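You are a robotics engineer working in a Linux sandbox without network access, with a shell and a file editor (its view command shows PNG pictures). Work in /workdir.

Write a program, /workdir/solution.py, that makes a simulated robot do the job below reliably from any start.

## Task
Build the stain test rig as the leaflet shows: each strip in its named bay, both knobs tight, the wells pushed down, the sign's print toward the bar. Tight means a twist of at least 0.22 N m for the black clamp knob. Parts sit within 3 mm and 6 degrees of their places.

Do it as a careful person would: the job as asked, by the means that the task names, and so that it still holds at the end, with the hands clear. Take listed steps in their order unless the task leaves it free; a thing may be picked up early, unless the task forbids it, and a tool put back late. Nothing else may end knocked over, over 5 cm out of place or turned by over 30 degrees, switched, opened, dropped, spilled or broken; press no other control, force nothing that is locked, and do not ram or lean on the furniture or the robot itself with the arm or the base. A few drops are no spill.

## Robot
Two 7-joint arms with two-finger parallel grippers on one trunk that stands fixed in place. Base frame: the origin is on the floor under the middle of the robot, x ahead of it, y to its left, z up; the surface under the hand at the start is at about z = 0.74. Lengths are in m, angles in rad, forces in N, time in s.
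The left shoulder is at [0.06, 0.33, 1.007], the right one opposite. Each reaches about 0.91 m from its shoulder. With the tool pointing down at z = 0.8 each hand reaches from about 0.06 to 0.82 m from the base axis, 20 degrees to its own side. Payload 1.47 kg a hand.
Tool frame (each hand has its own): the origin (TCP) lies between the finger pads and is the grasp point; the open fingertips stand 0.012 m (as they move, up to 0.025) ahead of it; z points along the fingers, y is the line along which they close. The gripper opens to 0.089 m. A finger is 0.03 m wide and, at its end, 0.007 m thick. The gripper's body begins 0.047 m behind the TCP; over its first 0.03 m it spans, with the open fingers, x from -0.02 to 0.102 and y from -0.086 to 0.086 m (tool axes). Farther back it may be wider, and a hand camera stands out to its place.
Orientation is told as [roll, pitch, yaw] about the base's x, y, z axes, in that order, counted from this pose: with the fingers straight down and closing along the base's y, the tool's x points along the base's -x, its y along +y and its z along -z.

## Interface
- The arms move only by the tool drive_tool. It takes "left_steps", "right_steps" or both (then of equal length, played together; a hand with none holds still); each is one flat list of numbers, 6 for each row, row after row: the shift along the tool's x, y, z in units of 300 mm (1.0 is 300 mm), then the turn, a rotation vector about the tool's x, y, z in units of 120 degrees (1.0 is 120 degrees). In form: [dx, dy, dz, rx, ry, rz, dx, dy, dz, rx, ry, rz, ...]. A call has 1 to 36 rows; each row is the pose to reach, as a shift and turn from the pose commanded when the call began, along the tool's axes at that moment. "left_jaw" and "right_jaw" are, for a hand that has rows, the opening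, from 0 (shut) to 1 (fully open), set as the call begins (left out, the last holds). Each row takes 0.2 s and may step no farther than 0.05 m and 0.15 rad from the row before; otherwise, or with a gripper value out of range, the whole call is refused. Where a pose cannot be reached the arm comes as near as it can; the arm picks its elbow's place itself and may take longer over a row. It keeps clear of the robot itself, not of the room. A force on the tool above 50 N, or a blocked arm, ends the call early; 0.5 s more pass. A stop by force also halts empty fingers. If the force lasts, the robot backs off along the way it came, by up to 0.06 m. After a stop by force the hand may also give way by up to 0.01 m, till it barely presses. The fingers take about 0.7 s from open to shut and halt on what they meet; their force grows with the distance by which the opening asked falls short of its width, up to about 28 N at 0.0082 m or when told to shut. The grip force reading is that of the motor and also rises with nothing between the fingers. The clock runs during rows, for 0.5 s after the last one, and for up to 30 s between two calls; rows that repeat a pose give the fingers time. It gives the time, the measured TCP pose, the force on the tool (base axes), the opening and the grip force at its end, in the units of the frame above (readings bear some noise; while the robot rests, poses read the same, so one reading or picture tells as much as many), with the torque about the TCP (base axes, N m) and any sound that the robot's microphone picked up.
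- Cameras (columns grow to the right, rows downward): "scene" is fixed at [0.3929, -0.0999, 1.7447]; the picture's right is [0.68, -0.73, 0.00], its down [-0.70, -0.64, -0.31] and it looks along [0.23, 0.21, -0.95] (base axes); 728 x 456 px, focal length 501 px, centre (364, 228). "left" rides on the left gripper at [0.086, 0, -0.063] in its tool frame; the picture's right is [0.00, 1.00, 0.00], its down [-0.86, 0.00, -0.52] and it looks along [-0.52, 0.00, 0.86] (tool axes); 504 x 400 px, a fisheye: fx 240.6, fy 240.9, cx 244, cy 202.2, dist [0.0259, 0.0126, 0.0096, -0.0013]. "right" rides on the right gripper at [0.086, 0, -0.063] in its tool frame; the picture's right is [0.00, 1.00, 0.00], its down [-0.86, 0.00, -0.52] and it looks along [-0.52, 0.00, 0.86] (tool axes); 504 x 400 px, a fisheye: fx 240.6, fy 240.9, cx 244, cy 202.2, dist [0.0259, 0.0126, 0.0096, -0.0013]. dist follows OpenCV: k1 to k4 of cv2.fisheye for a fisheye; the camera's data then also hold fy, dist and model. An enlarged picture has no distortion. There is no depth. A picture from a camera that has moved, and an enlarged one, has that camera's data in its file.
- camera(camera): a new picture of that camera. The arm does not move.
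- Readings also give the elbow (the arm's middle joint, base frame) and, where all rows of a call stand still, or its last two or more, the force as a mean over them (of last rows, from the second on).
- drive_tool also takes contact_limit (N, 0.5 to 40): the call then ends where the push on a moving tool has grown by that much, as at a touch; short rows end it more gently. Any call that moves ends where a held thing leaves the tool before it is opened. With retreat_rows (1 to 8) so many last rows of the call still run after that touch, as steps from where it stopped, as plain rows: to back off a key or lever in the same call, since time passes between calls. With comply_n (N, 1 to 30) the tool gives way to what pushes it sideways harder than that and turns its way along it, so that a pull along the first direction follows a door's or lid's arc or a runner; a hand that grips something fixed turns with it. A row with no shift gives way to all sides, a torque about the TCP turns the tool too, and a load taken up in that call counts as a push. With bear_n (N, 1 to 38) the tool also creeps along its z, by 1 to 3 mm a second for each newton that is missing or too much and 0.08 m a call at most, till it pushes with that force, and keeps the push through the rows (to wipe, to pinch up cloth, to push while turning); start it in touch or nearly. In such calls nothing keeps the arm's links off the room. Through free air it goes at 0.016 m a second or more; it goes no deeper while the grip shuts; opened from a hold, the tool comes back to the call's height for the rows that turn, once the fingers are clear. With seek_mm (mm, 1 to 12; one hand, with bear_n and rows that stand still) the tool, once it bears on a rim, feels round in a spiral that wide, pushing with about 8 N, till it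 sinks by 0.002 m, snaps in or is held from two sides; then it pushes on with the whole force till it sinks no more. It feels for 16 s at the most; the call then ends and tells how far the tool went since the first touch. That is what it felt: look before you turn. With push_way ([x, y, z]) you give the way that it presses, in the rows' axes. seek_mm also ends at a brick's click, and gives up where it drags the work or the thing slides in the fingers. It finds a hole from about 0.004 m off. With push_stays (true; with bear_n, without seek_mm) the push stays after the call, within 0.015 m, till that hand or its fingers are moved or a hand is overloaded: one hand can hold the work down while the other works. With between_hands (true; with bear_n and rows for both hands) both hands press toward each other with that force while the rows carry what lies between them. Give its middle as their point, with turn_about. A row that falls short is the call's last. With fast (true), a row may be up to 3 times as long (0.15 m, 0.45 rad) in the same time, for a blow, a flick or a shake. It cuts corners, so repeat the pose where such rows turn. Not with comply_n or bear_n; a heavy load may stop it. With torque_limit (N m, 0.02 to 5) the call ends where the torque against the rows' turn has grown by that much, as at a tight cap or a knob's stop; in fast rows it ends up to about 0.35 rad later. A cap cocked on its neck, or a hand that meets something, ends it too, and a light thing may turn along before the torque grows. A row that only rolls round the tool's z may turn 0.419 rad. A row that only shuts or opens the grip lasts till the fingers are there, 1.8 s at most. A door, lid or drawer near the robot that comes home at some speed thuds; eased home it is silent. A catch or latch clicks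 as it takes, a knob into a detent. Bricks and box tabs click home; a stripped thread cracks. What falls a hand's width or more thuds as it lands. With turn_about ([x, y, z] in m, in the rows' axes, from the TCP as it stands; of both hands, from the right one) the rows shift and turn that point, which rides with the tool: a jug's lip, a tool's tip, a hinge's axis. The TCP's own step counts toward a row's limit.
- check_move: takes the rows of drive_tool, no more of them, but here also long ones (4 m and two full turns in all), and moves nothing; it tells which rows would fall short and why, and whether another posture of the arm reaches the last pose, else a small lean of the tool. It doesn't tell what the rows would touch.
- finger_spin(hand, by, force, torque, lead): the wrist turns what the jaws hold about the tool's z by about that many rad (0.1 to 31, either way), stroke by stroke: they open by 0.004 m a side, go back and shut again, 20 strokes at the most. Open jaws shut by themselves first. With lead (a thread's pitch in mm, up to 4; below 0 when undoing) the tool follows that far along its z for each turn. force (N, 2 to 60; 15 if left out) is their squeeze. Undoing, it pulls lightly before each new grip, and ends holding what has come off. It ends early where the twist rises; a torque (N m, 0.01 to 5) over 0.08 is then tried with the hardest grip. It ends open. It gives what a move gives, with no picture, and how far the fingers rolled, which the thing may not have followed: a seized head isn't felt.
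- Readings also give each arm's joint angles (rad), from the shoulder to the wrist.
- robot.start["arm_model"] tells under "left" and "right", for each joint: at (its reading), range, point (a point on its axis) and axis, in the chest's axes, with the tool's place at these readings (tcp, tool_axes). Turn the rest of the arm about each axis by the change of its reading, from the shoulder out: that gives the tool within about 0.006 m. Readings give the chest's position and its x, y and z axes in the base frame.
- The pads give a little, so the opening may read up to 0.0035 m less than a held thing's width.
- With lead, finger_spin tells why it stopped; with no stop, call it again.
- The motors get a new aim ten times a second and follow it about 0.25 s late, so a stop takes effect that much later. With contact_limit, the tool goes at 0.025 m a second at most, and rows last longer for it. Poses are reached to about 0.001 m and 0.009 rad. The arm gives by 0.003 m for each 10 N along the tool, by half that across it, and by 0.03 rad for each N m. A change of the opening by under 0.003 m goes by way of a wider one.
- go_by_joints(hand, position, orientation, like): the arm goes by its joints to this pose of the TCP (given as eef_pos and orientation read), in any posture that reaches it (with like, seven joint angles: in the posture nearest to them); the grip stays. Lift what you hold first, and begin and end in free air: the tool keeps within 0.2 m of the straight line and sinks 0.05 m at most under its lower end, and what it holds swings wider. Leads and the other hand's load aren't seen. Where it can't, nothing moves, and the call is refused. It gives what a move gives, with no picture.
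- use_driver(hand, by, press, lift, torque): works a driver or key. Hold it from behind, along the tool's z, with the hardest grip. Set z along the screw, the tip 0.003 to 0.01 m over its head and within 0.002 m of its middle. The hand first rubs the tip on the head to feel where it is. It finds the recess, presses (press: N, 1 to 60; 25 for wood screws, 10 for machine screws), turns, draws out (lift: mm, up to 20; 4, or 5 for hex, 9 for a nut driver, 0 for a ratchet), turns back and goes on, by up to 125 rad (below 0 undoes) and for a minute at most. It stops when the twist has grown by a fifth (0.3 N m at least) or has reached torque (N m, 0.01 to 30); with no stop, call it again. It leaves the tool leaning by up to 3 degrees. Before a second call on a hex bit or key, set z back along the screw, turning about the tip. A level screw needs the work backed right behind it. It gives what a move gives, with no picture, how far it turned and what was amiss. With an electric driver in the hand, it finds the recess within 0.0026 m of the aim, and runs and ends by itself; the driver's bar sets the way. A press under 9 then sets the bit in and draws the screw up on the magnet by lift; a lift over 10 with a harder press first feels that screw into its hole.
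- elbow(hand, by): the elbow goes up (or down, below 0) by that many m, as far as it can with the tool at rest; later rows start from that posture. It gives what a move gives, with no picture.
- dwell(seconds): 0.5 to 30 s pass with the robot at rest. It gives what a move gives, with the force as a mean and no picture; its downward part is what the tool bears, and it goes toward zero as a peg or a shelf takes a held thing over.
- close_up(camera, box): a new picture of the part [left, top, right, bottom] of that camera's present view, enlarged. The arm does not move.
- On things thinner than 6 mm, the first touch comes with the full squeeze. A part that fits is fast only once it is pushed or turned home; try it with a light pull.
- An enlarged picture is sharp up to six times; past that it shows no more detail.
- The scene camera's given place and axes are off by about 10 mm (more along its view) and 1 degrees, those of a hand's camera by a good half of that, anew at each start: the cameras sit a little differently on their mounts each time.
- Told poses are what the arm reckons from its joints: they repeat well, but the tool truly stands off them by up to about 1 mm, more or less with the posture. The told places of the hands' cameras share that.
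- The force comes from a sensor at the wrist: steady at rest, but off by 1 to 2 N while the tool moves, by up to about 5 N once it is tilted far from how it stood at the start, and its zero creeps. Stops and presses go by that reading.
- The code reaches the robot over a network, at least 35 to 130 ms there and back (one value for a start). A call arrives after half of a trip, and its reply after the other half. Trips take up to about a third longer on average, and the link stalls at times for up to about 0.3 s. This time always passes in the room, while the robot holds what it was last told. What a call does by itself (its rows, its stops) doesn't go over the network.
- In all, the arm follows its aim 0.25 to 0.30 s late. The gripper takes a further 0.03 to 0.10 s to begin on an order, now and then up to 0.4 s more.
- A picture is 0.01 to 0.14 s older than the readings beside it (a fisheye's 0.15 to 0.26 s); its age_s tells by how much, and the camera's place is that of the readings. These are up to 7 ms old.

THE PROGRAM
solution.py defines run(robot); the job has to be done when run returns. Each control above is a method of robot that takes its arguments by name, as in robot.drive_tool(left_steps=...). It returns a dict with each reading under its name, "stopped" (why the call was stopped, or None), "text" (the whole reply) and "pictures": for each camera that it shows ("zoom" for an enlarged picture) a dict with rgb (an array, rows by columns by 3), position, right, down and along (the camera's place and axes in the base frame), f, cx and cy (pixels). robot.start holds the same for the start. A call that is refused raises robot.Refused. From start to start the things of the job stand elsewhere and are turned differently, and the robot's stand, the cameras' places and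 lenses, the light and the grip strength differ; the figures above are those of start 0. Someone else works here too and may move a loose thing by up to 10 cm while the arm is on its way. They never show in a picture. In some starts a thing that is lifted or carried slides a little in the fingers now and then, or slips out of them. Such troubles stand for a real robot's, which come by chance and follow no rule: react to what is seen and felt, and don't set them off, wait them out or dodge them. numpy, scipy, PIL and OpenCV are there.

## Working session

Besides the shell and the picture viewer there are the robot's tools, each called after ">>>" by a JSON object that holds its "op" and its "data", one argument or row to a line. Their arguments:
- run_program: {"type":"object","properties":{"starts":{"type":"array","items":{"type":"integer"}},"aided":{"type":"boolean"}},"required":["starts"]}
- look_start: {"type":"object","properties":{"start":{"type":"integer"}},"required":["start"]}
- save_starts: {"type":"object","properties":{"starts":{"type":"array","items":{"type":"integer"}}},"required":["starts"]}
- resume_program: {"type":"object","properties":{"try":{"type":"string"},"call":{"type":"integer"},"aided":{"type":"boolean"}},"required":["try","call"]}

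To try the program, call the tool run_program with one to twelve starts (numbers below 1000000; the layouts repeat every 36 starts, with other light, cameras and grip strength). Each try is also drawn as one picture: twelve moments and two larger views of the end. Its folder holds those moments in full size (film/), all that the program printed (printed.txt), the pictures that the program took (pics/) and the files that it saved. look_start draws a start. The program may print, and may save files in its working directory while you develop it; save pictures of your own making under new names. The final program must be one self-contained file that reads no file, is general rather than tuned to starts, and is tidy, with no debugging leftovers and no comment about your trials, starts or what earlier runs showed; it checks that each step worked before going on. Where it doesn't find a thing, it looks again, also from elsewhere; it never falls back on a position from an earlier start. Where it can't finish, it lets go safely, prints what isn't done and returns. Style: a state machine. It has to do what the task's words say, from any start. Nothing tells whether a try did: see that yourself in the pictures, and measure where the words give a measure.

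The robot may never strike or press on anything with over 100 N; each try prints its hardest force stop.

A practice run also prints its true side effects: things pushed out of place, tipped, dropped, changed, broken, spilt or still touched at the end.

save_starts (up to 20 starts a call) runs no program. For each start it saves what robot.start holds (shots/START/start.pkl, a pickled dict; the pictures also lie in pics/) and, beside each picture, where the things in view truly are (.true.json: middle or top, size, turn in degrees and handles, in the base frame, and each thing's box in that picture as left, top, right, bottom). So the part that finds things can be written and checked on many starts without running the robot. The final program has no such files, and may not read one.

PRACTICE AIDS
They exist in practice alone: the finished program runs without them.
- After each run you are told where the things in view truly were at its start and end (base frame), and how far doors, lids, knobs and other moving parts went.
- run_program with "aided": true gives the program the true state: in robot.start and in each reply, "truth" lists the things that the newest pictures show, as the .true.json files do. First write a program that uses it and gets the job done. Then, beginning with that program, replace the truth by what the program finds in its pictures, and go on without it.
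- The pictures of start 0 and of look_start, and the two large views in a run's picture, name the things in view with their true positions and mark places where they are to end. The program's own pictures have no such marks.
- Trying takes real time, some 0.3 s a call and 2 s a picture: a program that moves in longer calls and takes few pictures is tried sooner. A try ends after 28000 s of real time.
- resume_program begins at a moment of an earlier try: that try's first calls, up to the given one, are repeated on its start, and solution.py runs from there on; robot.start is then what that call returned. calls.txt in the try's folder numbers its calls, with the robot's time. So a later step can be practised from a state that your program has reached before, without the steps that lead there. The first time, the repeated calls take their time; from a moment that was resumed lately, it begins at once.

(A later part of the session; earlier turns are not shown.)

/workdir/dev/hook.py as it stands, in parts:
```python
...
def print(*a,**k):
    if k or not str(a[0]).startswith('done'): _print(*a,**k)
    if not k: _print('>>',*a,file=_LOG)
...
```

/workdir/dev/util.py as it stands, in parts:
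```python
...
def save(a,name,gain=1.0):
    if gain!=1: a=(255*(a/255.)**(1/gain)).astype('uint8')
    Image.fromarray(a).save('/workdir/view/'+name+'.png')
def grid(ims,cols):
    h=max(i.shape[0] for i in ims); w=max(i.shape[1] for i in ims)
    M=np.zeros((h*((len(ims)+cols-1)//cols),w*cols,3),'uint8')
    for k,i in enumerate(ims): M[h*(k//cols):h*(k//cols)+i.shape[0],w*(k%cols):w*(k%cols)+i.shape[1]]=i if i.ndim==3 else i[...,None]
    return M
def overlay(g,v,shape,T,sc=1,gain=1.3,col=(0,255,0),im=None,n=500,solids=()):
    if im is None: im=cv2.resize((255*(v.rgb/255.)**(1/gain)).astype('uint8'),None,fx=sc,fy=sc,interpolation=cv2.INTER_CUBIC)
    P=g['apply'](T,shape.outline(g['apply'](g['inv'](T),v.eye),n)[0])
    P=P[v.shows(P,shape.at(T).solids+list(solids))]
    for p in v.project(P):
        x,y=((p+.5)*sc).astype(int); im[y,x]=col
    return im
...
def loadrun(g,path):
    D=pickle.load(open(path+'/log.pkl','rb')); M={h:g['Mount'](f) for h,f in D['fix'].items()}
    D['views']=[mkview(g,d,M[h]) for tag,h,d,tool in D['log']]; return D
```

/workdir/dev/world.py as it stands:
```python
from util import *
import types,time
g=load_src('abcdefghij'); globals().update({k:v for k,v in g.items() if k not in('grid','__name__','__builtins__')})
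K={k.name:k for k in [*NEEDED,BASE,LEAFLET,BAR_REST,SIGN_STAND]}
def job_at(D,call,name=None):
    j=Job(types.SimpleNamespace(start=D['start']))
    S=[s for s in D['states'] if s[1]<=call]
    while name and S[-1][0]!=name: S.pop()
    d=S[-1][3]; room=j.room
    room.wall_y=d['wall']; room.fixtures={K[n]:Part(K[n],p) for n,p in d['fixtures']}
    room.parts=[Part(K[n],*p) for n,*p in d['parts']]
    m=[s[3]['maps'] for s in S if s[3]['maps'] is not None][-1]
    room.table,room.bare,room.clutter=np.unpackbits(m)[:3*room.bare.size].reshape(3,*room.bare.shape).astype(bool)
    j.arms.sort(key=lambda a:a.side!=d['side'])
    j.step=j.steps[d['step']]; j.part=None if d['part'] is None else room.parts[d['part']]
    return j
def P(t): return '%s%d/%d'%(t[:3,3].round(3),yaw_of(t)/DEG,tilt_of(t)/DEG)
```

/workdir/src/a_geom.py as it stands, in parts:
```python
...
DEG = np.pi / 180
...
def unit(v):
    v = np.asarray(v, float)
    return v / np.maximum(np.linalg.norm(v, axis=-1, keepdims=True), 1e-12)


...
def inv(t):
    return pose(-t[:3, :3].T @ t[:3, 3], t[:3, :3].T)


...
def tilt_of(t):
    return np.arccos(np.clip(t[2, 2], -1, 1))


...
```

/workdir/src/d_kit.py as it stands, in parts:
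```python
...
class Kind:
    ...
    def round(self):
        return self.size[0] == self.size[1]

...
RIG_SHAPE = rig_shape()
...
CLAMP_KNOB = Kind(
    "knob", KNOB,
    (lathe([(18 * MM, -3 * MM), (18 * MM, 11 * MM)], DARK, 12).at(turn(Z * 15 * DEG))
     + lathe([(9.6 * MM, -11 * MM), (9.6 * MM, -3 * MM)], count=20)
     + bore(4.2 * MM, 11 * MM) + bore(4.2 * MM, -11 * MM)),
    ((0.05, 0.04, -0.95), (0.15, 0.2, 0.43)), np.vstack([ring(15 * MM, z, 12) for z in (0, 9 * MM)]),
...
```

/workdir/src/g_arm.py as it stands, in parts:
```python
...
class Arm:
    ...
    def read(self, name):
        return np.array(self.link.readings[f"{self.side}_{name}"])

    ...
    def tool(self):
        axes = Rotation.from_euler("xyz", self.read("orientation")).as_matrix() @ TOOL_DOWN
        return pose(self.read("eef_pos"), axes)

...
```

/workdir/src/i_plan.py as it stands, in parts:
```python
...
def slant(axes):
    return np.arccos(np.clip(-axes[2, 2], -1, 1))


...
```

View /workdir/runs/022_start16/film.png

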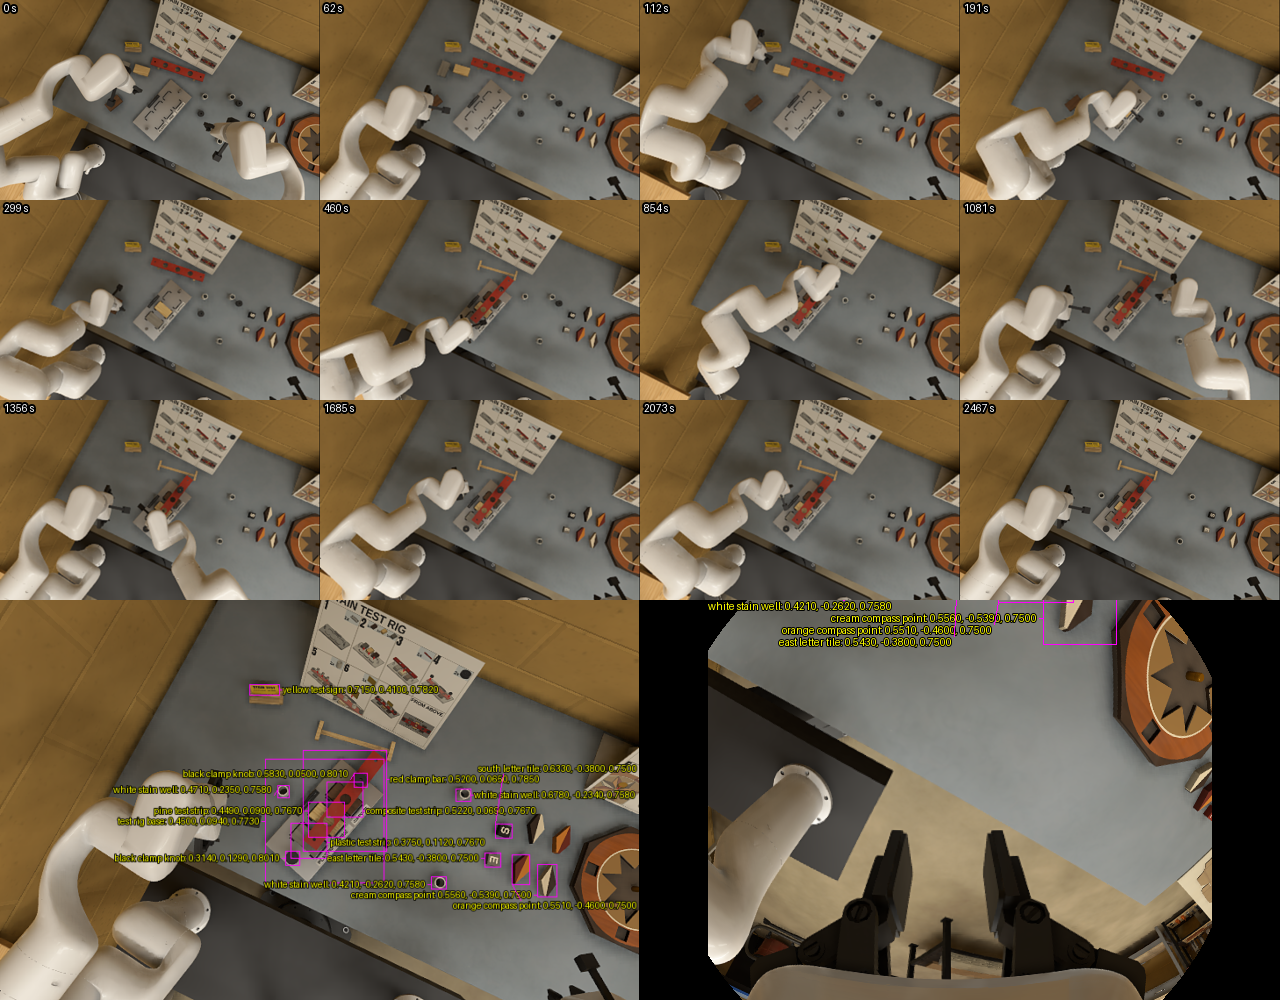

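```bash
cd /workdir && grep -A400 "sign.*TEST DROP" runs/022_start19/trace.txt | grep "plan\|>>\|->\|measure_hold\|HEARD" | awk '/measure_hold/{n++; if(n%3!=1) next} {print}' | cut -c1-135 | head -34; echo; grep -A400 "sign.*TEST DROP" runs/022_start11/trace.txt | grep "plan\|>>" | cut -c1-135;  echo; grep -A400 "sign.*TEST DROP" runs/022_start20/trace.txt | grep "plan" | cut -c1-135
```

```text
>> sign in its slot, print toward the bar, carry: TEST DROP at 0.64
    -> [0.725 0.045 0.75 ]-83/85 sure
    plan left relay slants 12 3 open 89 cost 2.16 [0.725 0.045 0.75 ]-83/85 [0.444 0.04  0.742]-120/90 cpu 7.8
    fit measure_hold sign v [125] sup 1.00 seen 0.75 [0.2 0.2 0.1] [ 1.1 -0.  -0.1]
    -> [0.445 0.04  0.742]-120/90 sure
    plan left relay slants 8 82 open 89 cost 5.28 [0.445 0.04  0.742]-120/90 [0.444 0.04  0.77 ]-30/0 cpu 0.5
    fit measure_hold sign v [136] sup 1.00 seen 0.86 [ 1.  -0.1 -0.9] [ 0.4 -0.6  0.4]
    -> [0.459 0.066 0.741]-30/90 sure
    plan left relay slants 0 0 open 76 cost 1.48 [0.459 0.066 0.741]-30/90 [0.441 0.067 0.742]0/90 cpu 6.5
    fit measure_hold sign v [147] sup 1.00 seen 0.75 [-0.7  0.3 -0.4] [ 0.2 -0.1 -0. ]
    -> [0.441 0.067 0.742]0/90 sure
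    plan left relay slants 8 82 open 89 cost 5.31 [0.441 0.067 0.742]0/90 [0.441 0.067 0.77 ]0/0 cpu 0.5
    fit measure_hold sign v [158] sup 1.00 seen 0.82 [ 0.6  0.  -0.7] [0.4 0.4 0.1]
    -> [0.441 0.038 0.741]0/90 sure
    plan left relay slants 8 82 open 89 cost 5.26 [0.441 0.038 0.741]0/90 [0.444 0.037 0.77 ]150/0 cpu 0.4
    fit measure_hold sign v [169] sup 1.00 seen 0.74 [-0.4  0.3 -1. ] [-0.2  0.4  0.3]
    -> [0.459 0.061 0.742]149/90 sure
    plan left relay slants 0 0 open 76 cost 1.48 [0.459 0.061 0.742]149/90 [0.441 0.061 0.742]119/90 cpu 7.8
    fit measure_hold sign v [180] sup 1.00 seen 0.75 [ 0.1 -0.2 -0.3] [-0.2 -0.1 -0.1]
    -> [0.441 0.061 0.742]120/90 sure
    plan left relay slants 8 82 open 89 cost 5.44 [0.441 0.061 0.742]120/90 [0.441 0.061 0.77 ]180/0 cpu 0.5
    fit measure_hold sign v [191] sup 0.00 seen 0.73 [0. 0. 0.] [0. 0. 0.]
>> sign in its slot, print toward the bar, set_down: the sign does not sit in the fingers as it did
    -> [0.442 0.139 0.741]-60/90 sure
    plan left relay slants 8 82 open 89 cost 5.30 [0.442 0.139 0.741]-60/90 [0.447 0.139 0.77 ]180/0 cpu 0.4
    fit measure_hold sign v [202] sup 1.00 seen 0.74 [-0.1  0.1 -0.7] [-0.1  0.3  0.2]
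    -> [0.448 0.105 0.742]0/90 sure
    plan left relay slants 8 82 open 89 cost 5.30 [0.448 0.105 0.742]0/90 [0.441 0.106 0.77 ]0/0 cpu 0.5
    fit measure_hold sign v [213] sup 1.00 seen 0.75 [ 0.3  0.1 -0.6] [ 0.4  0.4 -0.1]
    -> [0.442 0.134 0.741]0/90 sure
    plan left relay slants 8 82 open 89 cost 5.29 [0.442 0.134 0.741]0/90 [0.447 0.136 0.77 ]0/0 cpu 0.4
    fit measure_hold sign v [224] sup 1.00 seen 0.75 [ 0.4  0.3 -0.3] [0.5 0.3 0. ]
    -> [0.447 0.165 0.742]0/90 sure
    plan left relay slants 8 82 open 89 cost 5.28 [0.447 0.165 0.742]0/90 [0.45  0.166 0.77 ]119/0 cpu 0.5

>> sign in its slot, print toward the bar, carry: TEST DROP at 0.00
    plan left relay slants 16 4 open 76 cost 1.97 [0.61  0.214 0.755]83/89 [0.504 0.214 0.742]180/90 cpu 5.8
    plan right relay slants 8 82 open 89 cost 5.55 [0.504 0.215 0.742]0/90 [0.39  0.259 0.77 ]90/0 cpu 0.8
>> sign in its slot, print toward the bar, set_down: go_by_joints was refused: it found no way there; nothing moved
    plan left relay slants 0 0 open 89 cost 1.49 [0.411 0.181 0.742]-96/90 [0.438 0.181 0.742]150/90 cpu 3.7
>> Not done: sign in its slot, print toward the bar

    plan left relay slants 8 8 open 89 cost 1.86 [0.687 0.22  0.749]80/74 [0.528 0.22  0.742]90/90 cpu 4.1
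    plan left relay slants 8 82 open 89 cost 5.26 [0.529 0.22  0.742]89/90 [0.477 0.22  0.77 ]-59/0 cpu 0.4
    plan left relay slants 50 40 open 19 cost 2.92 [0.479 0.219 0.77 ]120/179 [0.432 0.205 0.78 ]-150/90 cpu 1.1
    plan left  slants 50 40 open 19 cost 2.92 [0.432 0.206 0.78 ]-10/90 [ 0.49  -0.056  0.785]-168/0 cpu 0.0
```

```bash
cd /workdir && for s in 13 11; do sed -n '/knob 2.*TEST DROP/,/done: knob 2/p' runs/022_start$s/trace.txt | grep "plan\|>>\|finger_spin\|^TIGHT" | sed 's/the twist at the wrist rose to the torque asked for//' | cut -c1-150; done;  sed -n '/knob 2.*TEST DROP/,/^TIGHT/p' runs/022_start13/trace.txt | tail -16 | cut -c1-190
```

```text
>> knob 2 tight, carry: TEST DROP at 1.00
    plan right relay slants 58 32 open 51 cost 3.04 [ 0.64  -0.285  0.751]-33/179 [ 0.507 -0.269  0.757]-120/90 cpu 1.1
    plan right  slants 50 40 open 51 cost 2.94 [ 0.507 -0.269  0.757]60/90 [ 0.596 -0.127  0.801]58/0 cpu 0.1
TIGHTEN call 422 view 112 right [ 0.6092 -0.1434  0.9022] 0.0432
    call 428 finger_spin t 929.2 None  14.992 [0.5927, -0.1277, 0.8262] [0.1, -0.3, 0.2] 0.0145
    call 430 finger_spin t 968.3 it turns too hard, or the strokes slip, at about 0.11 N m  2.304 [0.5935, -0.1264, 0.8249] [-0.1, -0.3, 0.1] 0.014
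>> knob 2 tight, tighten: it turns too hard, or the strokes slip, at about 0.11 N m
    plan right  slants 1 0 open 51 cost 0.07 [ 0.667 -0.212  0.751]38/0 [ 0.593 -0.126  0.801]118/0 cpu 0.7
TIGHTEN call 474 view 126 right [ 0.5935 -0.1261  0.898 ] 0.0432
    call 480 finger_spin t 1093.7 None  14.992 [0.5934, -0.1261, 0.8221] [0.2, -0.5, 0.3] 0.052
    call 482 finger_spin t 1153.9 None  14.992 [0.593, -0.1269, 0.8222] [0.4, -0.3, 0.1] 0.054
    call 484 finger_spin t 1197.7   7.994 [0.5927, -0.1266, 0.8236] [0.0, -0.5, 0.1] 0.0545
    call 485 finger_spin t 1210.0   0.087 [0.5932, -0.127, 0.8236] [0.0, -0.4, 0.1] 0.0525
    call 486 finger_spin t 1221.9   0.0 [0.5928, -0.1267, 0.8235] [-0.1, -0.3, 0.1] 0.0525
>> done: knob 2 tight
>> knob 2 tight, carry: TEST DROP at 0.00
    plan right relay slants 59 32 open 51 cost 3.05 [ 0.627 -0.291  0.751]12/179 [ 0.51  -0.263  0.757]-90/90 cpu 1.2
    plan left  slants 50 40 open 51 cost 3.10 [ 0.51  -0.262  0.757]-90/89 [0.66  0.022 0.801]-28/0 cpu 0.3
TIGHTEN call 524 view 166 left [0.6729 0.0473 0.9004] 0.0429
    call 530 finger_spin t 1016.4 it turns too hard, or the strokes slip, at about 0.10 N m  12.025 [0.6594, 0.0231, 0.8267] [-0.2, -0.4, -0.5] 0.0143
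>> knob 2 tight, tighten: it turns too hard, or the strokes slip, at about 0.10 N m
    plan left relay slants 16 31 open 51 cost 1.31 [0.692 0.094 0.76 ]-91/136 [0.516 0.166 0.757]0/90 cpu 2.6
    plan left relay slants 19 0 open 51 cost 0.96 [0.515 0.166 0.757]1/89 [0.471 0.166 0.757]59/90 cpu 2.2
    plan left relay slants 25 65 open 51 cost 3.21 [0.467 0.159 0.758]59/88 [0.45  0.163 0.751]-30/0 cpu 0.9
    plan left  slants 0 0 open 51 cost 0.00 [0.451 0.162 0.751]149/0 [0.66  0.023 0.801]32/0 cpu 0.3
TIGHTEN call 693 view 213 left [0.6592 0.0235 0.8994] 0.0429
    call 699 finger_spin t 1335.9 None  14.992 [0.6597, 0.0233, 0.8235] [-0.3, -0.7, -0.6] 0.0516
    call 701 finger_spin t 1394.5 None  14.992 [0.6597, 0.0235, 0.8231] [0.0, -0.6, -0.3] 0.0537
    call 703 finger_spin t 1437.7   7.854 [0.66, 0.0245, 0.8244] [-0.1, -0.6, -0.7] 0.0532
    call 704 finger_spin t 1449.6   0.0 [0.6601, 0.0247, 0.8243] [-0.3, -0.6, -0.6] 0.0521
    call 705 finger_spin t 1461.4   0.017 [0.6602, 0.0249, 0.8242] [-0.3, -0.9, -0.6] 0.0521
>> done: knob 2 tight
SEAT call 405 view 108 right [ 0.608  -0.1353  0.8673] 0.0348
    fit measure_hold knob v [108] sup 0.78 seen 0.62 [-0.3  0.1  0.1] [ 0.1 -0.1 -0. ]
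    fit measure_hold knob v [108] sup 0.77 seen 0.62 [-0.3  0.1  0.1] [ 0.1 -0.1 -0. ]
    fit measure_hold knob v [108] sup 0.77 seen 0.62 [-0.3  0.1  0.1] [ 0.1 -0.1 -0. ]
    fit refit_rig rig v [108, 109] sup 0.54 seen 0.41 [0.3 0.  0.6] [0.1 0.  0.1]
    fit refit_rig rig v [108, 109] sup 0.54 seen 0.41 [0.3 0.  0.6] [0.1 0.  0.1]
    call 411 drive_tool t 836.6 stopped in row 6 (right hand): the force on the tool changed by as muc   [0.6116, -0.1359, 0.841] [0.2, -0.5, 1.0] 0.0348
SEAT call 413 view 110 right [ 0.6141 -0.1375  0.8498] 0.0348
    fit measure_hold knob v [110] sup 0.78 seen 0.61 [ 0.3  0.5 -0.2] [ 0.2 -0.  -0. ]
    fit measure_hold knob v [110] sup 0.74 seen 0.63 [ 0.2  0.6 -0.3] [ 0.2 -0.  -0. ]
    fit measure_hold knob v [110] sup 0.74 seen 0.63 [ 0.2  0.6 -0.3] [ 0.2 -0.  -0. ]
    fit refit_rig rig v [110, 111] sup 0.53 seen 0.41 [-0.3 -0.1  0.5] [ 0.1  0.1 -0. ]
    fit refit_rig rig v [110, 111] sup 0.53 seen 0.41 [-0.3 -0.1  0.5] [ 0.1  0.1 -0. ]
    call 419 drive_tool t 860.7 stopped in row 4 (right hand): the force on the tool changed by as muc   [0.6141, -0.1375, 0.8409] [0.4, -0.5, 0.7] 0.0348
    call 420 drive_tool t 867.3 stopped in row 2 (right hand): it sank and bears again, or is held fro   [0.6167, -0.1427, 0.8321] [-0.3, -0.5, 1.5] 0.0348
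TIGHTEN call 422 view 112 right [ 0.6092 -0.1434  0.9022] 0.0432
```

```bash
cd /workdir && cat > /tmp/t.py <<'EOF'
import sys; sys.path.insert(0,'/workdir/dev')
from world import *
for s in (19,20,13):
  D=pickle.load(open(f'runs/022_start{s}/log.pkl','rb')); S=D['states']
  for k,(n,c,v,d) in enumerate(S[:-4]):
    if n=='set_down' and S[k+1][0]=='search' and d['step']==9:
        e=S[k+1][3]; t=e['tool']; f=next(x[3] for x in S[k+1:] if x[0]=='choose'); p=[p for n,p,*_ in f['parts'] if n=='sign']
        if p and slant(t)>.5: print(s,c,round(slant(t)/DEG),'fell along tool z %.0f'%((p[0]-e['last'])[:3,3]@t[:3,2]*1e3),'released lean %.1f z %.1f'%(np.arcsin(e['last'][:3,2]@unit(t[:3,2]*(1,1,0)))/DEG,e['last'][2,3]*1e3))
D=loadrun(g,'runs/022_start13'); V=D['views']; S=D['states']; ims=[]
for k,(n,c,v,d) in enumerate(S):
    if n=='seat' and 390<c<420:
        e=S[k+1][3]; load=e['load'] if e['load'] is not None else d['load']; tool=D['log'][v][3]; rig=dict(e['fixtures'])['base']
        print(c,P(tool),(inv(rig)@tool@load)[:3,3]*1e3,tilt_of(tool@load)/DEG,load[:3,3]*1e3)
        im=overlay(g,V[v],CLAMP_KNOB.shape,tool@load,gain=1.8); ims.append(overlay(g,V[v],RIG_SHAPE,rig,im=im,col=(0,255,255),n=4000))
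save(grid(ims,3),'a1')
EOF
python /tmp/t.py; sed -n '/knob 2.*TEST DROP/,/^TIGHT/p' runs/022_start13/trace.txt | grep -v "fit " | tail -12 | head -6 | cut -c1-190
```

```text
19 534 81 fell along tool z 34 released lean 0.2 z 769.9
19 619 82 fell along tool z -24 released lean -0.2 z 768.6
19 661 82 fell along tool z 32 released lean 0.0 z 769.1
19 788 82 fell along tool z -29 released lean -0.2 z 769.2
19 830 81 fell along tool z 32 released lean 0.2 z 769.4
19 872 82 fell along tool z 32 released lean 0.1 z 769.0
19 914 82 fell along tool z 32 released lean -0.1 z 768.9
19 956 82 fell along tool z 33 released lean 0.0 z 768.8
19 998 82 fell along tool z 34 released lean -0.1 z 769.0
20 441 81 fell along tool z -1 released lean 0.3 z 769.4
20 483 40 fell along tool z 0 released lean 89.7 z 780.9
13 732 36 fell along tool z -1 released lean 0.6 z 778.7
405 [ 0.612 -0.136  0.854]-31/138 [140.3289  -5.2371  74.4304] 0.13716806661000355 [ 1.9355  1.0159 31.2804]
413 [ 0.614 -0.138  0.85 ]-31/138 [142.2729  -2.4672  69.7856] 0.24700337994344868 [ 1.9355  1.0159 31.2804]
    -> [ 0.507 -0.269  0.757]60/90 sure
CHOOSE call 390 view 105 right [ 0.506  -0.27    0.8456] 0.0885
    plan right  slants 50 40 open 51 cost 2.94 [ 0.507 -0.269  0.757]60/90 [ 0.596 -0.127  0.801]58/0 cpu 0.1
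APPROACH call 390 view 105 right [ 0.506  -0.27    0.8456] 0.0885
GRASP call 395 view 106 right [ 0.4865 -0.2574  0.8461] 0.0505
CARRY call 399 view 106 right [ 0.4858 -0.2582  0.8069] 0.0348
```

View /workdir/view/a1.png

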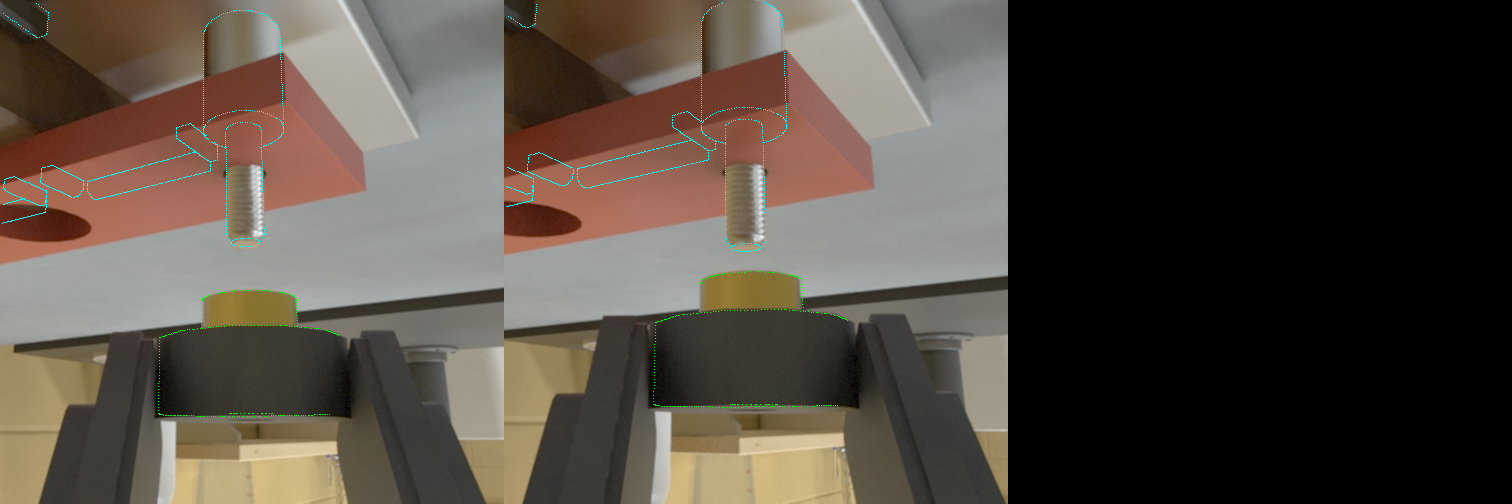

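```bash
cd /workdir && cat > /tmp/t.py <<'EOF'
import sys,re; sys.path.insert(0,'/workdir/dev')
from world import *
for s in (19,20):
  D=pickle.load(open(f'runs/022_start{s}/log.pkl','rb')); S=D['states']; T=open(f'runs/022_start{s}/trace.txt').read()
  for k,(n,c,v,d) in enumerate(S[:-4]):
    if n=='set_down' and S[k+1][0]=='search' and d['step']==9:
        e=S[k+1][3]; t=e['tool']; f=next(x[3] for x in S[k+1:] if x[0]=='choose'); p=[p for n,p,*_ in f['parts'] if n=='sign']
        if not(p and slant(t)>1): continue
        l=[x for x in T[:T.index('SET_DOWN call %d '%c)].split('\n') if 'plan' in x][-1]; end=np.array(re.findall(r'\[(.*?)\]',l)[1].split(),float)
        print(s,c,'fell %.0f'%((p[0]-e['last'])[:3,3]@t[:3,2]*1e3),'off %.1f'%((e['last'][:3,3]-end)@unit(t[:3,2]*(1,1,0))*1e3),'after rise %.1f'%(((t@d['load'])[:3,3]-end)@unit(t[:3,2]*(1,1,0))*1e3),'side %.1f'%(((t@d['load'])[:3,3]-end)@t[:3,1]*1e3),'cam up %.1f'%t[2,0],t[:3,2].round(1))
D=pickle.load(open('runs/022_start16/log.pkl','rb')); S=D['states']; o=[]
for k,(n,c,v,d) in enumerate(S):
    if n=='seat' and d['step']==6: o.append(((inv(dict(d['fixtures'])['base'])@D['log'][v][3]@d['load'])[:2,3]*1e3-(-76,-5)).round(1).tolist())
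print(o[:20])
EOF
python /tmp/t.py; grep -h -o "stopped in row [0-9]* (.*row's line.\{0,100\}" runs/*/printed.txt | head -2
```

```text
19 534 fell 34 off 0.0 after rise 0.2 side -1.4 cam up 1.0 [ 0.5  0.9 -0.1]
19 619 fell -24 off 0.1 after rise 0.3 side 0.0 cam up 1.0 [ 0.   1.  -0.1]
19 661 fell 32 off 0.3 after rise -0.1 side -0.7 cam up 1.0 [ 0.5  0.9 -0.1]
19 788 fell -29 off -0.0 after rise -0.0 side -0.7 cam up 1.0 [ 0.   1.  -0.1]
19 830 fell 32 off 0.1 after rise -0.4 side 0.2 cam up 1.0 [-0.   1.  -0.1]
19 872 fell 32 off 0.2 after rise -0.4 side -0.6 cam up 1.0 [-0.   1.  -0.1]
19 914 fell 32 off 0.1 after rise 0.6 side -1.3 cam up 1.0 [-0.9 -0.5 -0.1]
19 956 fell 33 off 0.3 after rise 1.0 side 0.2 cam up 1.0 [-0.9 -0.5 -0.1]
19 998 fell 34 off -0.3 after rise 1.2 side -0.6 cam up 1.0 [ 0.   1.  -0.1]
20 441 fell -1 off -0.2 after rise -0.8 side -0.5 cam up 1.0 [-0.9 -0.5 -0.2]
[[-0.3, 0.5], [3.7, -0.8], [8.2, -0.1], [12.8, -2.4], [17.1, -3.6], [0.3, 0.2], [-0.3, -3.8], [-1.0, -8.2], [-1.4, -12.3], [-1.9, -16.7], [-0.2, -0.2], [4.1, -1.0], [4.4, -4.4], [7.8, -5.6], [11.8, -6.1], [0.4, 0.2], [2.6, 0.7], [6.5, 1.9], [10.1, 2.3], [12.7, 2.5]]
stopped in row 11 (right hand): the force on the tool changed by as much as was asked; the commanded pose now lies on the row's line, as far along as the tool got
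stopped in row 11 (right hand): the force on the tool changed by as much as was asked; the commanded pose now lies on the row's line, as far along as the tool got"]
```

```bash
cd /workdir && cat mk.sh && wc -l src/* && ls
```

```text
#!/bin/bash
# ./mk.sh [extra files]: build solution.py
cd /workdir; cat src/[a-z]_*.py "$@" > solution.py; python -c "
import runpy; runpy.run_path('solution.py')"; rm -f trace.txt
    90 src/a_geom.py
   135 src/b_view.py
   100 src/c_shape.py
   202 src/d_kit.py
   154 src/e_fit.py
   118 src/f_find.py
   161 src/f_gfall.py
   386 src/g_arm.py
   148 src/h_room.py
   219 src/i_plan.py
   483 src/j_job.py
  2196 total
dev
last.sh
mk.sh
pics
runs
shots
solution.py
src
src_v1
start0
view
```

```bash
cd /workdir && cat src/a_geom.py src/b_view.py src/c_shape.py
```

```text
import itertools
from dataclasses import dataclass, field
from enum import Enum, auto
from functools import cache, cached_property

import cv2
import numpy as np
from scipy import ndimage
from scipy.optimize import least_squares
from scipy.sparse.csgraph import dijkstra
from scipy.spatial import ConvexHull
from scipy.spatial.transform import Rotation

# ------------------------------------------------------------------ geometry
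# A pose is a 4 x 4 matrix. Lengths are in m, angles in rad.

MM = 1e-3
DEG = np.pi / 180
X, Y, Z = np.eye(3)
TOOL_DOWN = np.diag([-1.0, 1.0, -1.0])


def unit(v):
    v = np.asarray(v, float)
    return v / np.maximum(np.linalg.norm(v, axis=-1, keepdims=True), 1e-12)


def wrap(angle, period=2 * np.pi):
    return (angle + period / 2) % period - period / 2


def rot(vector):
    return cv2.Rodrigues(np.asarray(vector, float))[0]


def rotvec(matrix):
    return Rotation.from_matrix(matrix[:3, :3]).as_rotvec()


def pose(place=(0, 0, 0), axes=None):
    out = np.eye(4)
    out[:3, 3] = place
    if axes is not None:
        out[:3, :3] = axes
    return out


def shift(x=0.0, y=0.0, z=0.0):
    return pose((x, y, z))


def turn(vector):
    return pose(axes=rot(vector))


def level(x, y, z, yaw=0.0):
    return pose((x, y, z), rot(Z * yaw))


def twist(six):
    return pose(six[:3], rot(six[3:]))


def inv(t):
    return pose(-t[:3, :3].T @ t[:3, 3], t[:3, :3].T)


def apply(t, points):
    return np.asarray(points, float) @ t[:3, :3].T + t[:3, 3]


def yaw_of(t):
    return np.arctan2(t[1, 0], t[0, 0])


def tilt_of(t):
    return np.arccos(np.clip(t[2, 2], -1, 1))


def apart(a, b):
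    """Level distance between two poses."""
    return np.linalg.norm(a[:2, 3] - b[:2, 3])


def flat_grid(low, high, step, z):
    """Level points, indexed by x and then y."""
    x, y = np.meshgrid(np.arange(low[0], high[0], step), np.arange(low[1], high[1], step), indexing="ij")
    return np.stack([x, y, np.full_like(x, z)], -1)


# ------------------------------------------------------------------ pictures

@dataclass
class Mount:
    """How a camera truly sits, counted from its told pose."""
    fix: np.ndarray = field(default_factory=pose)
    calibrated: bool = False


class View:
    """A picture with its lens, its camera's pose and the solids of the hand in front of it."""

    def __init__(self, picture, mount=None, hand=()):
        self.rgb = np.ascontiguousarray(picture["rgb"])
        self.size = np.array(self.rgb.shape[1::-1])
        self.focal = np.array([picture["f"], picture.get("fy", picture["f"])])
        self.centre = np.array([picture["cx"], picture["cy"]]) - 0.5
        self.dist = picture["dist"] if picture.get("model") == "fisheye" else None
        u, _, vt = np.linalg.svd(np.column_stack([picture[k] for k in ("right", "down", "along")]))
        self.told = pose(picture["position"], u @ vt)
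        self.mount = mount or Mount()
        self.hand = list(hand)
        self.likenesses = {}

    @property
    def pose(self):
        return self.told @ self.mount.fix

    @property
    def eye(self):
        return self.pose[:3, 3]

    def lens(self, q):
        """Pixels of points given in the camera's frame."""
        if self.dist is None:
            return q[..., :2] / np.maximum(q[..., 2:], 1e-4) * self.focal + self.centre
        r = np.maximum(np.hypot(q[..., 0], q[..., 1]), 1e-9)
        a = np.minimum(np.arctan2(r, q[..., 2]), 1.6)
        k, s = self.dist, a * a
        bent = a * (1 + s * (k[0] + s * (k[1] + s * (k[2] + s * k[3]))))
        return q[..., :2] * (bent / r)[..., None] * self.focal + self.centre

    def project(self, points):
        return self.lens(apply(inv(self.pose), points))

    def holds(self, pixels, border=2):
        inside = (pixels > border).all(-1) & (pixels < self.size - 1 - border).all(-1)
        if self.dist is not None:
            inside &= np.linalg.norm(pixels - self.centre, axis=-1) < 1.12 * self.focal[0] - border
        return inside

    def shows(self, points, solids=()):
        return self.holds(self.project(points)) & ~hidden(self.eye, points, self.hand + list(solids))

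    def colours(self, pixels):
        """Colours at a two-dimensional array of pixels."""
        at = np.clip(pixels, -10, 10000).astype(np.float32)
        return cv2.remap(self.rgb.astype(np.float32), at[..., 0], at[..., 1], cv2.INTER_LINEAR,
                         borderMode=cv2.BORDER_REPLICATE)

    def colours_at(self, points, solids=()):
        """Colours of those of the points that the picture shows."""
        points = points[self.shows(points, solids)]
        return self.colours(self.project(points)[None])[0] if len(points) else np.zeros((0, 3))

    @cached_property
    def clear(self):
        """For each pixel of a fisheye picture, whether it looks past the hand."""
        angles = np.linspace(0, 1.6, 100)
        radii = self.lens(np.outer(np.sin(angles), X) + np.outer(np.cos(angles), Z))[:, 0] - self.centre[0]
        pixels = np.stack(np.meshgrid(*(np.arange(1.5, n, 4) for n in self.size)), -1)
        out = pixels - self.centre
        angle = np.interp(np.linalg.norm(out, axis=-1), radii, angles)[..., None]
        rays = np.concatenate([unit(out) * np.sin(angle), np.cos(angle)], -1)
        clear = self.holds(pixels) & ~hidden(self.eye, apply(self.pose, 0.3 * rays), self.hand)
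        return cv2.resize(clear.astype(np.float32), self.size.tolist(), interpolation=cv2.INTER_NEAREST)

    @cached_property
    def tint(self):
        """The picture's colours, counted from the table's, which shades off slowly from its commonest."""
        ground = flat_grid((0.25, self.eye[1] - 0.4), (0.8, self.eye[1] + 0.4), 15 * MM, TABLE_Z)
        seen = tints(self.colours_at(ground.reshape(-1, 3)))
        alike = np.array([resemblance(seen, (t, (0.03, 0.03, 0.2))) for t in seen[::5]])
        common = np.average(seen, 0, alike[np.argmax(alike.sum(1))])
        tint = (tints(cv2.GaussianBlur(self.rgb.astype(np.float32), (0, 0), 0.7)) - common).astype(np.float32)
        small = cv2.resize(tint, None, fx=0.25, fy=0.25, interpolation=cv2.INTER_AREA)
        shade = np.zeros_like(small)
        for _ in range(12):
            weight = resemblance(small, (shade, (0.025, 0.03, 0.12)))[..., None] ** 2
            shade = (ndimage.gaussian_filter(weight * small, (5, 5, 0))
                     / (ndimage.gaussian_filter(weight, (5, 5, 0)) + 0.02))
            shade = np.minimum(shade, (0.2, 0.25, 0.2))
        return tint - cv2.resize(shade.astype(np.float32), self.size.tolist())

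    def likeness(self, colour):
        if colour not in self.likenesses:
            self.likenesses[colour] = resemblance(self.tint, colour)
        return self.likenesses[colour]


def tints(rgb):
    """Redness, yellowness and brightness, on a scale on which the light only adds to them."""
    red, green, blue = np.moveaxis(np.log(rgb + 4.0), -1, 0)
    return np.stack([red - green, green - blue, green], -1)


def resemblance(tint, colour):
    """From 0 to 1. A colour is a tint and how far each of its three numbers may vary."""
    return 1 / (1 + (((tint - colour[0]) / colour[1]) ** 2).sum(-1) ** 2 / 4)


def likeness(views, colour, points):
    """How like a colour the points look, as a mean over the views, of which near ones count most."""
    total, weight = 0.0, 0.02
    for view in views:
        local = apply(inv(view.pose), points).astype(np.float32)
        column, row = np.moveaxis(np.clip(np.rint(view.lens(local)).astype(int), 0, view.size - 1), -1, 0)
        share = view.clear[row, column] / (1 + ((local ** 2).sum(-1) / 0.14) ** 4)
        total, weight = total + share * view.likeness(colour)[row, column], weight + share
    return total / weight


def hidden(eye, points, solids):
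    """Which points lie behind or in one of the convex solids, each given by its planes."""
    out = np.zeros(points.shape[:-1], bool)
    for planes in solids:
        near = planes[:, :3] @ eye + planes[:, 3] + 0.2 * MM
        far = points @ planes[:, :3].T + planes[:, 3] + 0.2 * MM
        cross = near / np.where(near == far, 1e-12, near - far)
        enter = np.where(near > far, cross, 0).max(-1)
        leave = np.where(near < far, cross, 1).min(-1)
        out |= np.maximum(enter, 0) < np.minimum(leave, 1)
    return out


# ------------------------------------------------------------------ shapes

# A tone is the way in which the colour changes from a body to what lies behind it.
ANY = (0.0, 0.0, 0.0)
DARK = (0.58, 0.58, 0.58)
RED = (-0.7, 0.6, 0.4)
YELLOW = (-0.35, -0.35, 0.87)


class Shape:
    """Edges to look for in pictures, and convex solids that hide what is behind them.

    An edge is five vectors: its two ends, the normals of its two faces, and its tone.
    """

    def __init__(self, edges=(), solids=(), creases=True):
        self.edges = np.array(edges, float).reshape(-1, 5, 3)
        self.solids = list(solids)
        self.creases = np.broadcast_to(creases, len(self.edges))

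    def __add__(self, other):
        return Shape(np.concatenate([self.edges, other.edges]), self.solids + other.solids,
                     np.concatenate([self.creases, other.creases]))

    def at(self, t):
        edges = self.edges.copy()
        edges[:, :2] = apply(t, edges[:, :2])
        edges[:, 2:4] = edges[:, 2:4] @ t[:3, :3].T
        return Shape(edges, [planes @ inv(t) for planes in self.solids], self.creases)

    def blank(self):
        return Shape(solids=self.solids)

    def skin(self, step):
        """Points all over the solids, about that far apart."""
        ends = self.edges[:, :2].reshape(-1, 3)
        points = [np.linspace(a, b, int(np.linalg.norm(b - a) / step) + 2) for a, b in self.edges[:, :2]]
        grid = lattice(np.ptp(ends, axis=0), (ends.min(0) + ends.max(0)) / 2, step, inside=True)
        for planes in self.solids:
            depth = -(grid @ planes[:, :3].T + planes[:, 3]).max(1)
            points.append(grid[(depth > -0.1 * MM) & (depth < 0.7 * step)])
        points = np.vstack(points)
        return points[np.unique(np.rint(points / (0.7 * step)), axis=0, return_index=True)[1]]

    def outline(self, eye, count):
        """About `count` edge points that face the eye, with directions, outward ways and tones."""
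        facing = np.einsum("nfk,nk->nf", self.edges[:, 2:4], unit(eye - self.edges[:, 0]))
        sharp = (self.edges[:, 2] * self.edges[:, 3]).sum(1) < 0.8
        rim = (facing[:, 0] > 0) != (facing[:, 1] > 0)
        keep = rim | (self.creases & sharp & (facing.min(1) > 0.08))
        edges, rim = self.edges[keep], rim[keep]
        way = edges[:, 1] - edges[:, 0]
        ends = np.r_[0, np.cumsum(np.linalg.norm(way, axis=1))]
        along = np.interp((np.arange(count) + 0.5) / count * ends[-1], ends, np.arange(len(ends)))
        i = along.astype(int)
        return (edges[i, 0] + way[i] * (along - i)[:, None], unit(way[i]),
                unit(edges[i, 2] + edges[i, 3]), edges[i, 4] * rim[i, None])


def solid(vertices, tone=ANY, creases=True):
    vertices = np.asarray(vertices, float)
    hull = ConvexHull(vertices)
    normals = hull.equations[:, :3]
    edges = [(*vertices[np.delete(corners, k)], normals[i], normals[j], tone)
             for i, (corners, others) in enumerate(zip(hull.simplices, hull.neighbors))
             for k, j in enumerate(others) if j > i and normals[i] @ normals[j] < 0.99999]
    return Shape(edges, [np.unique(hull.equations.round(7), axis=0)], creases)


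def corners(size, middle=(0, 0, 0)):
    return np.array(list(itertools.product((-0.5, 0.5), repeat=3))) * size + middle


def ring(radius, z=0.0, count=40):
    a = np.arange(count) * 2 * np.pi / count
    return np.column_stack([radius * np.cos(a), radius * np.sin(a), np.full(count, z)])


def lathe(profile, tone=ANY, count=40):
    return solid(np.vstack([ring(r, z, count) for r, z in profile]), tone)


def bore(radius, z):
    """The mouth of a round hole in a face at height z, which looks away from z = 0."""
    a = ring(radius, z)
    return Shape([(p, q, Z * np.sign(z), -unit((p + q) * (1, 1, 0)), ANY)
                  for p, q in zip(a, np.roll(a, 1, 0))])


def together(shapes):
    return sum(shapes, Shape())


def lattice(size, middle=(0, 0, 0), step=5 * MM, inside=False):
    """Points on the faces of a box, or all through it."""
    axes = [np.linspace(-0.5, 0.5, int(np.ceil(s / step)) + 1) for s in size]
    grid = np.stack(np.meshgrid(*axes), -1).reshape(-1, 3)
    return grid[(np.abs(grid).max(1) > 0.499) | inside] * size + middle
```

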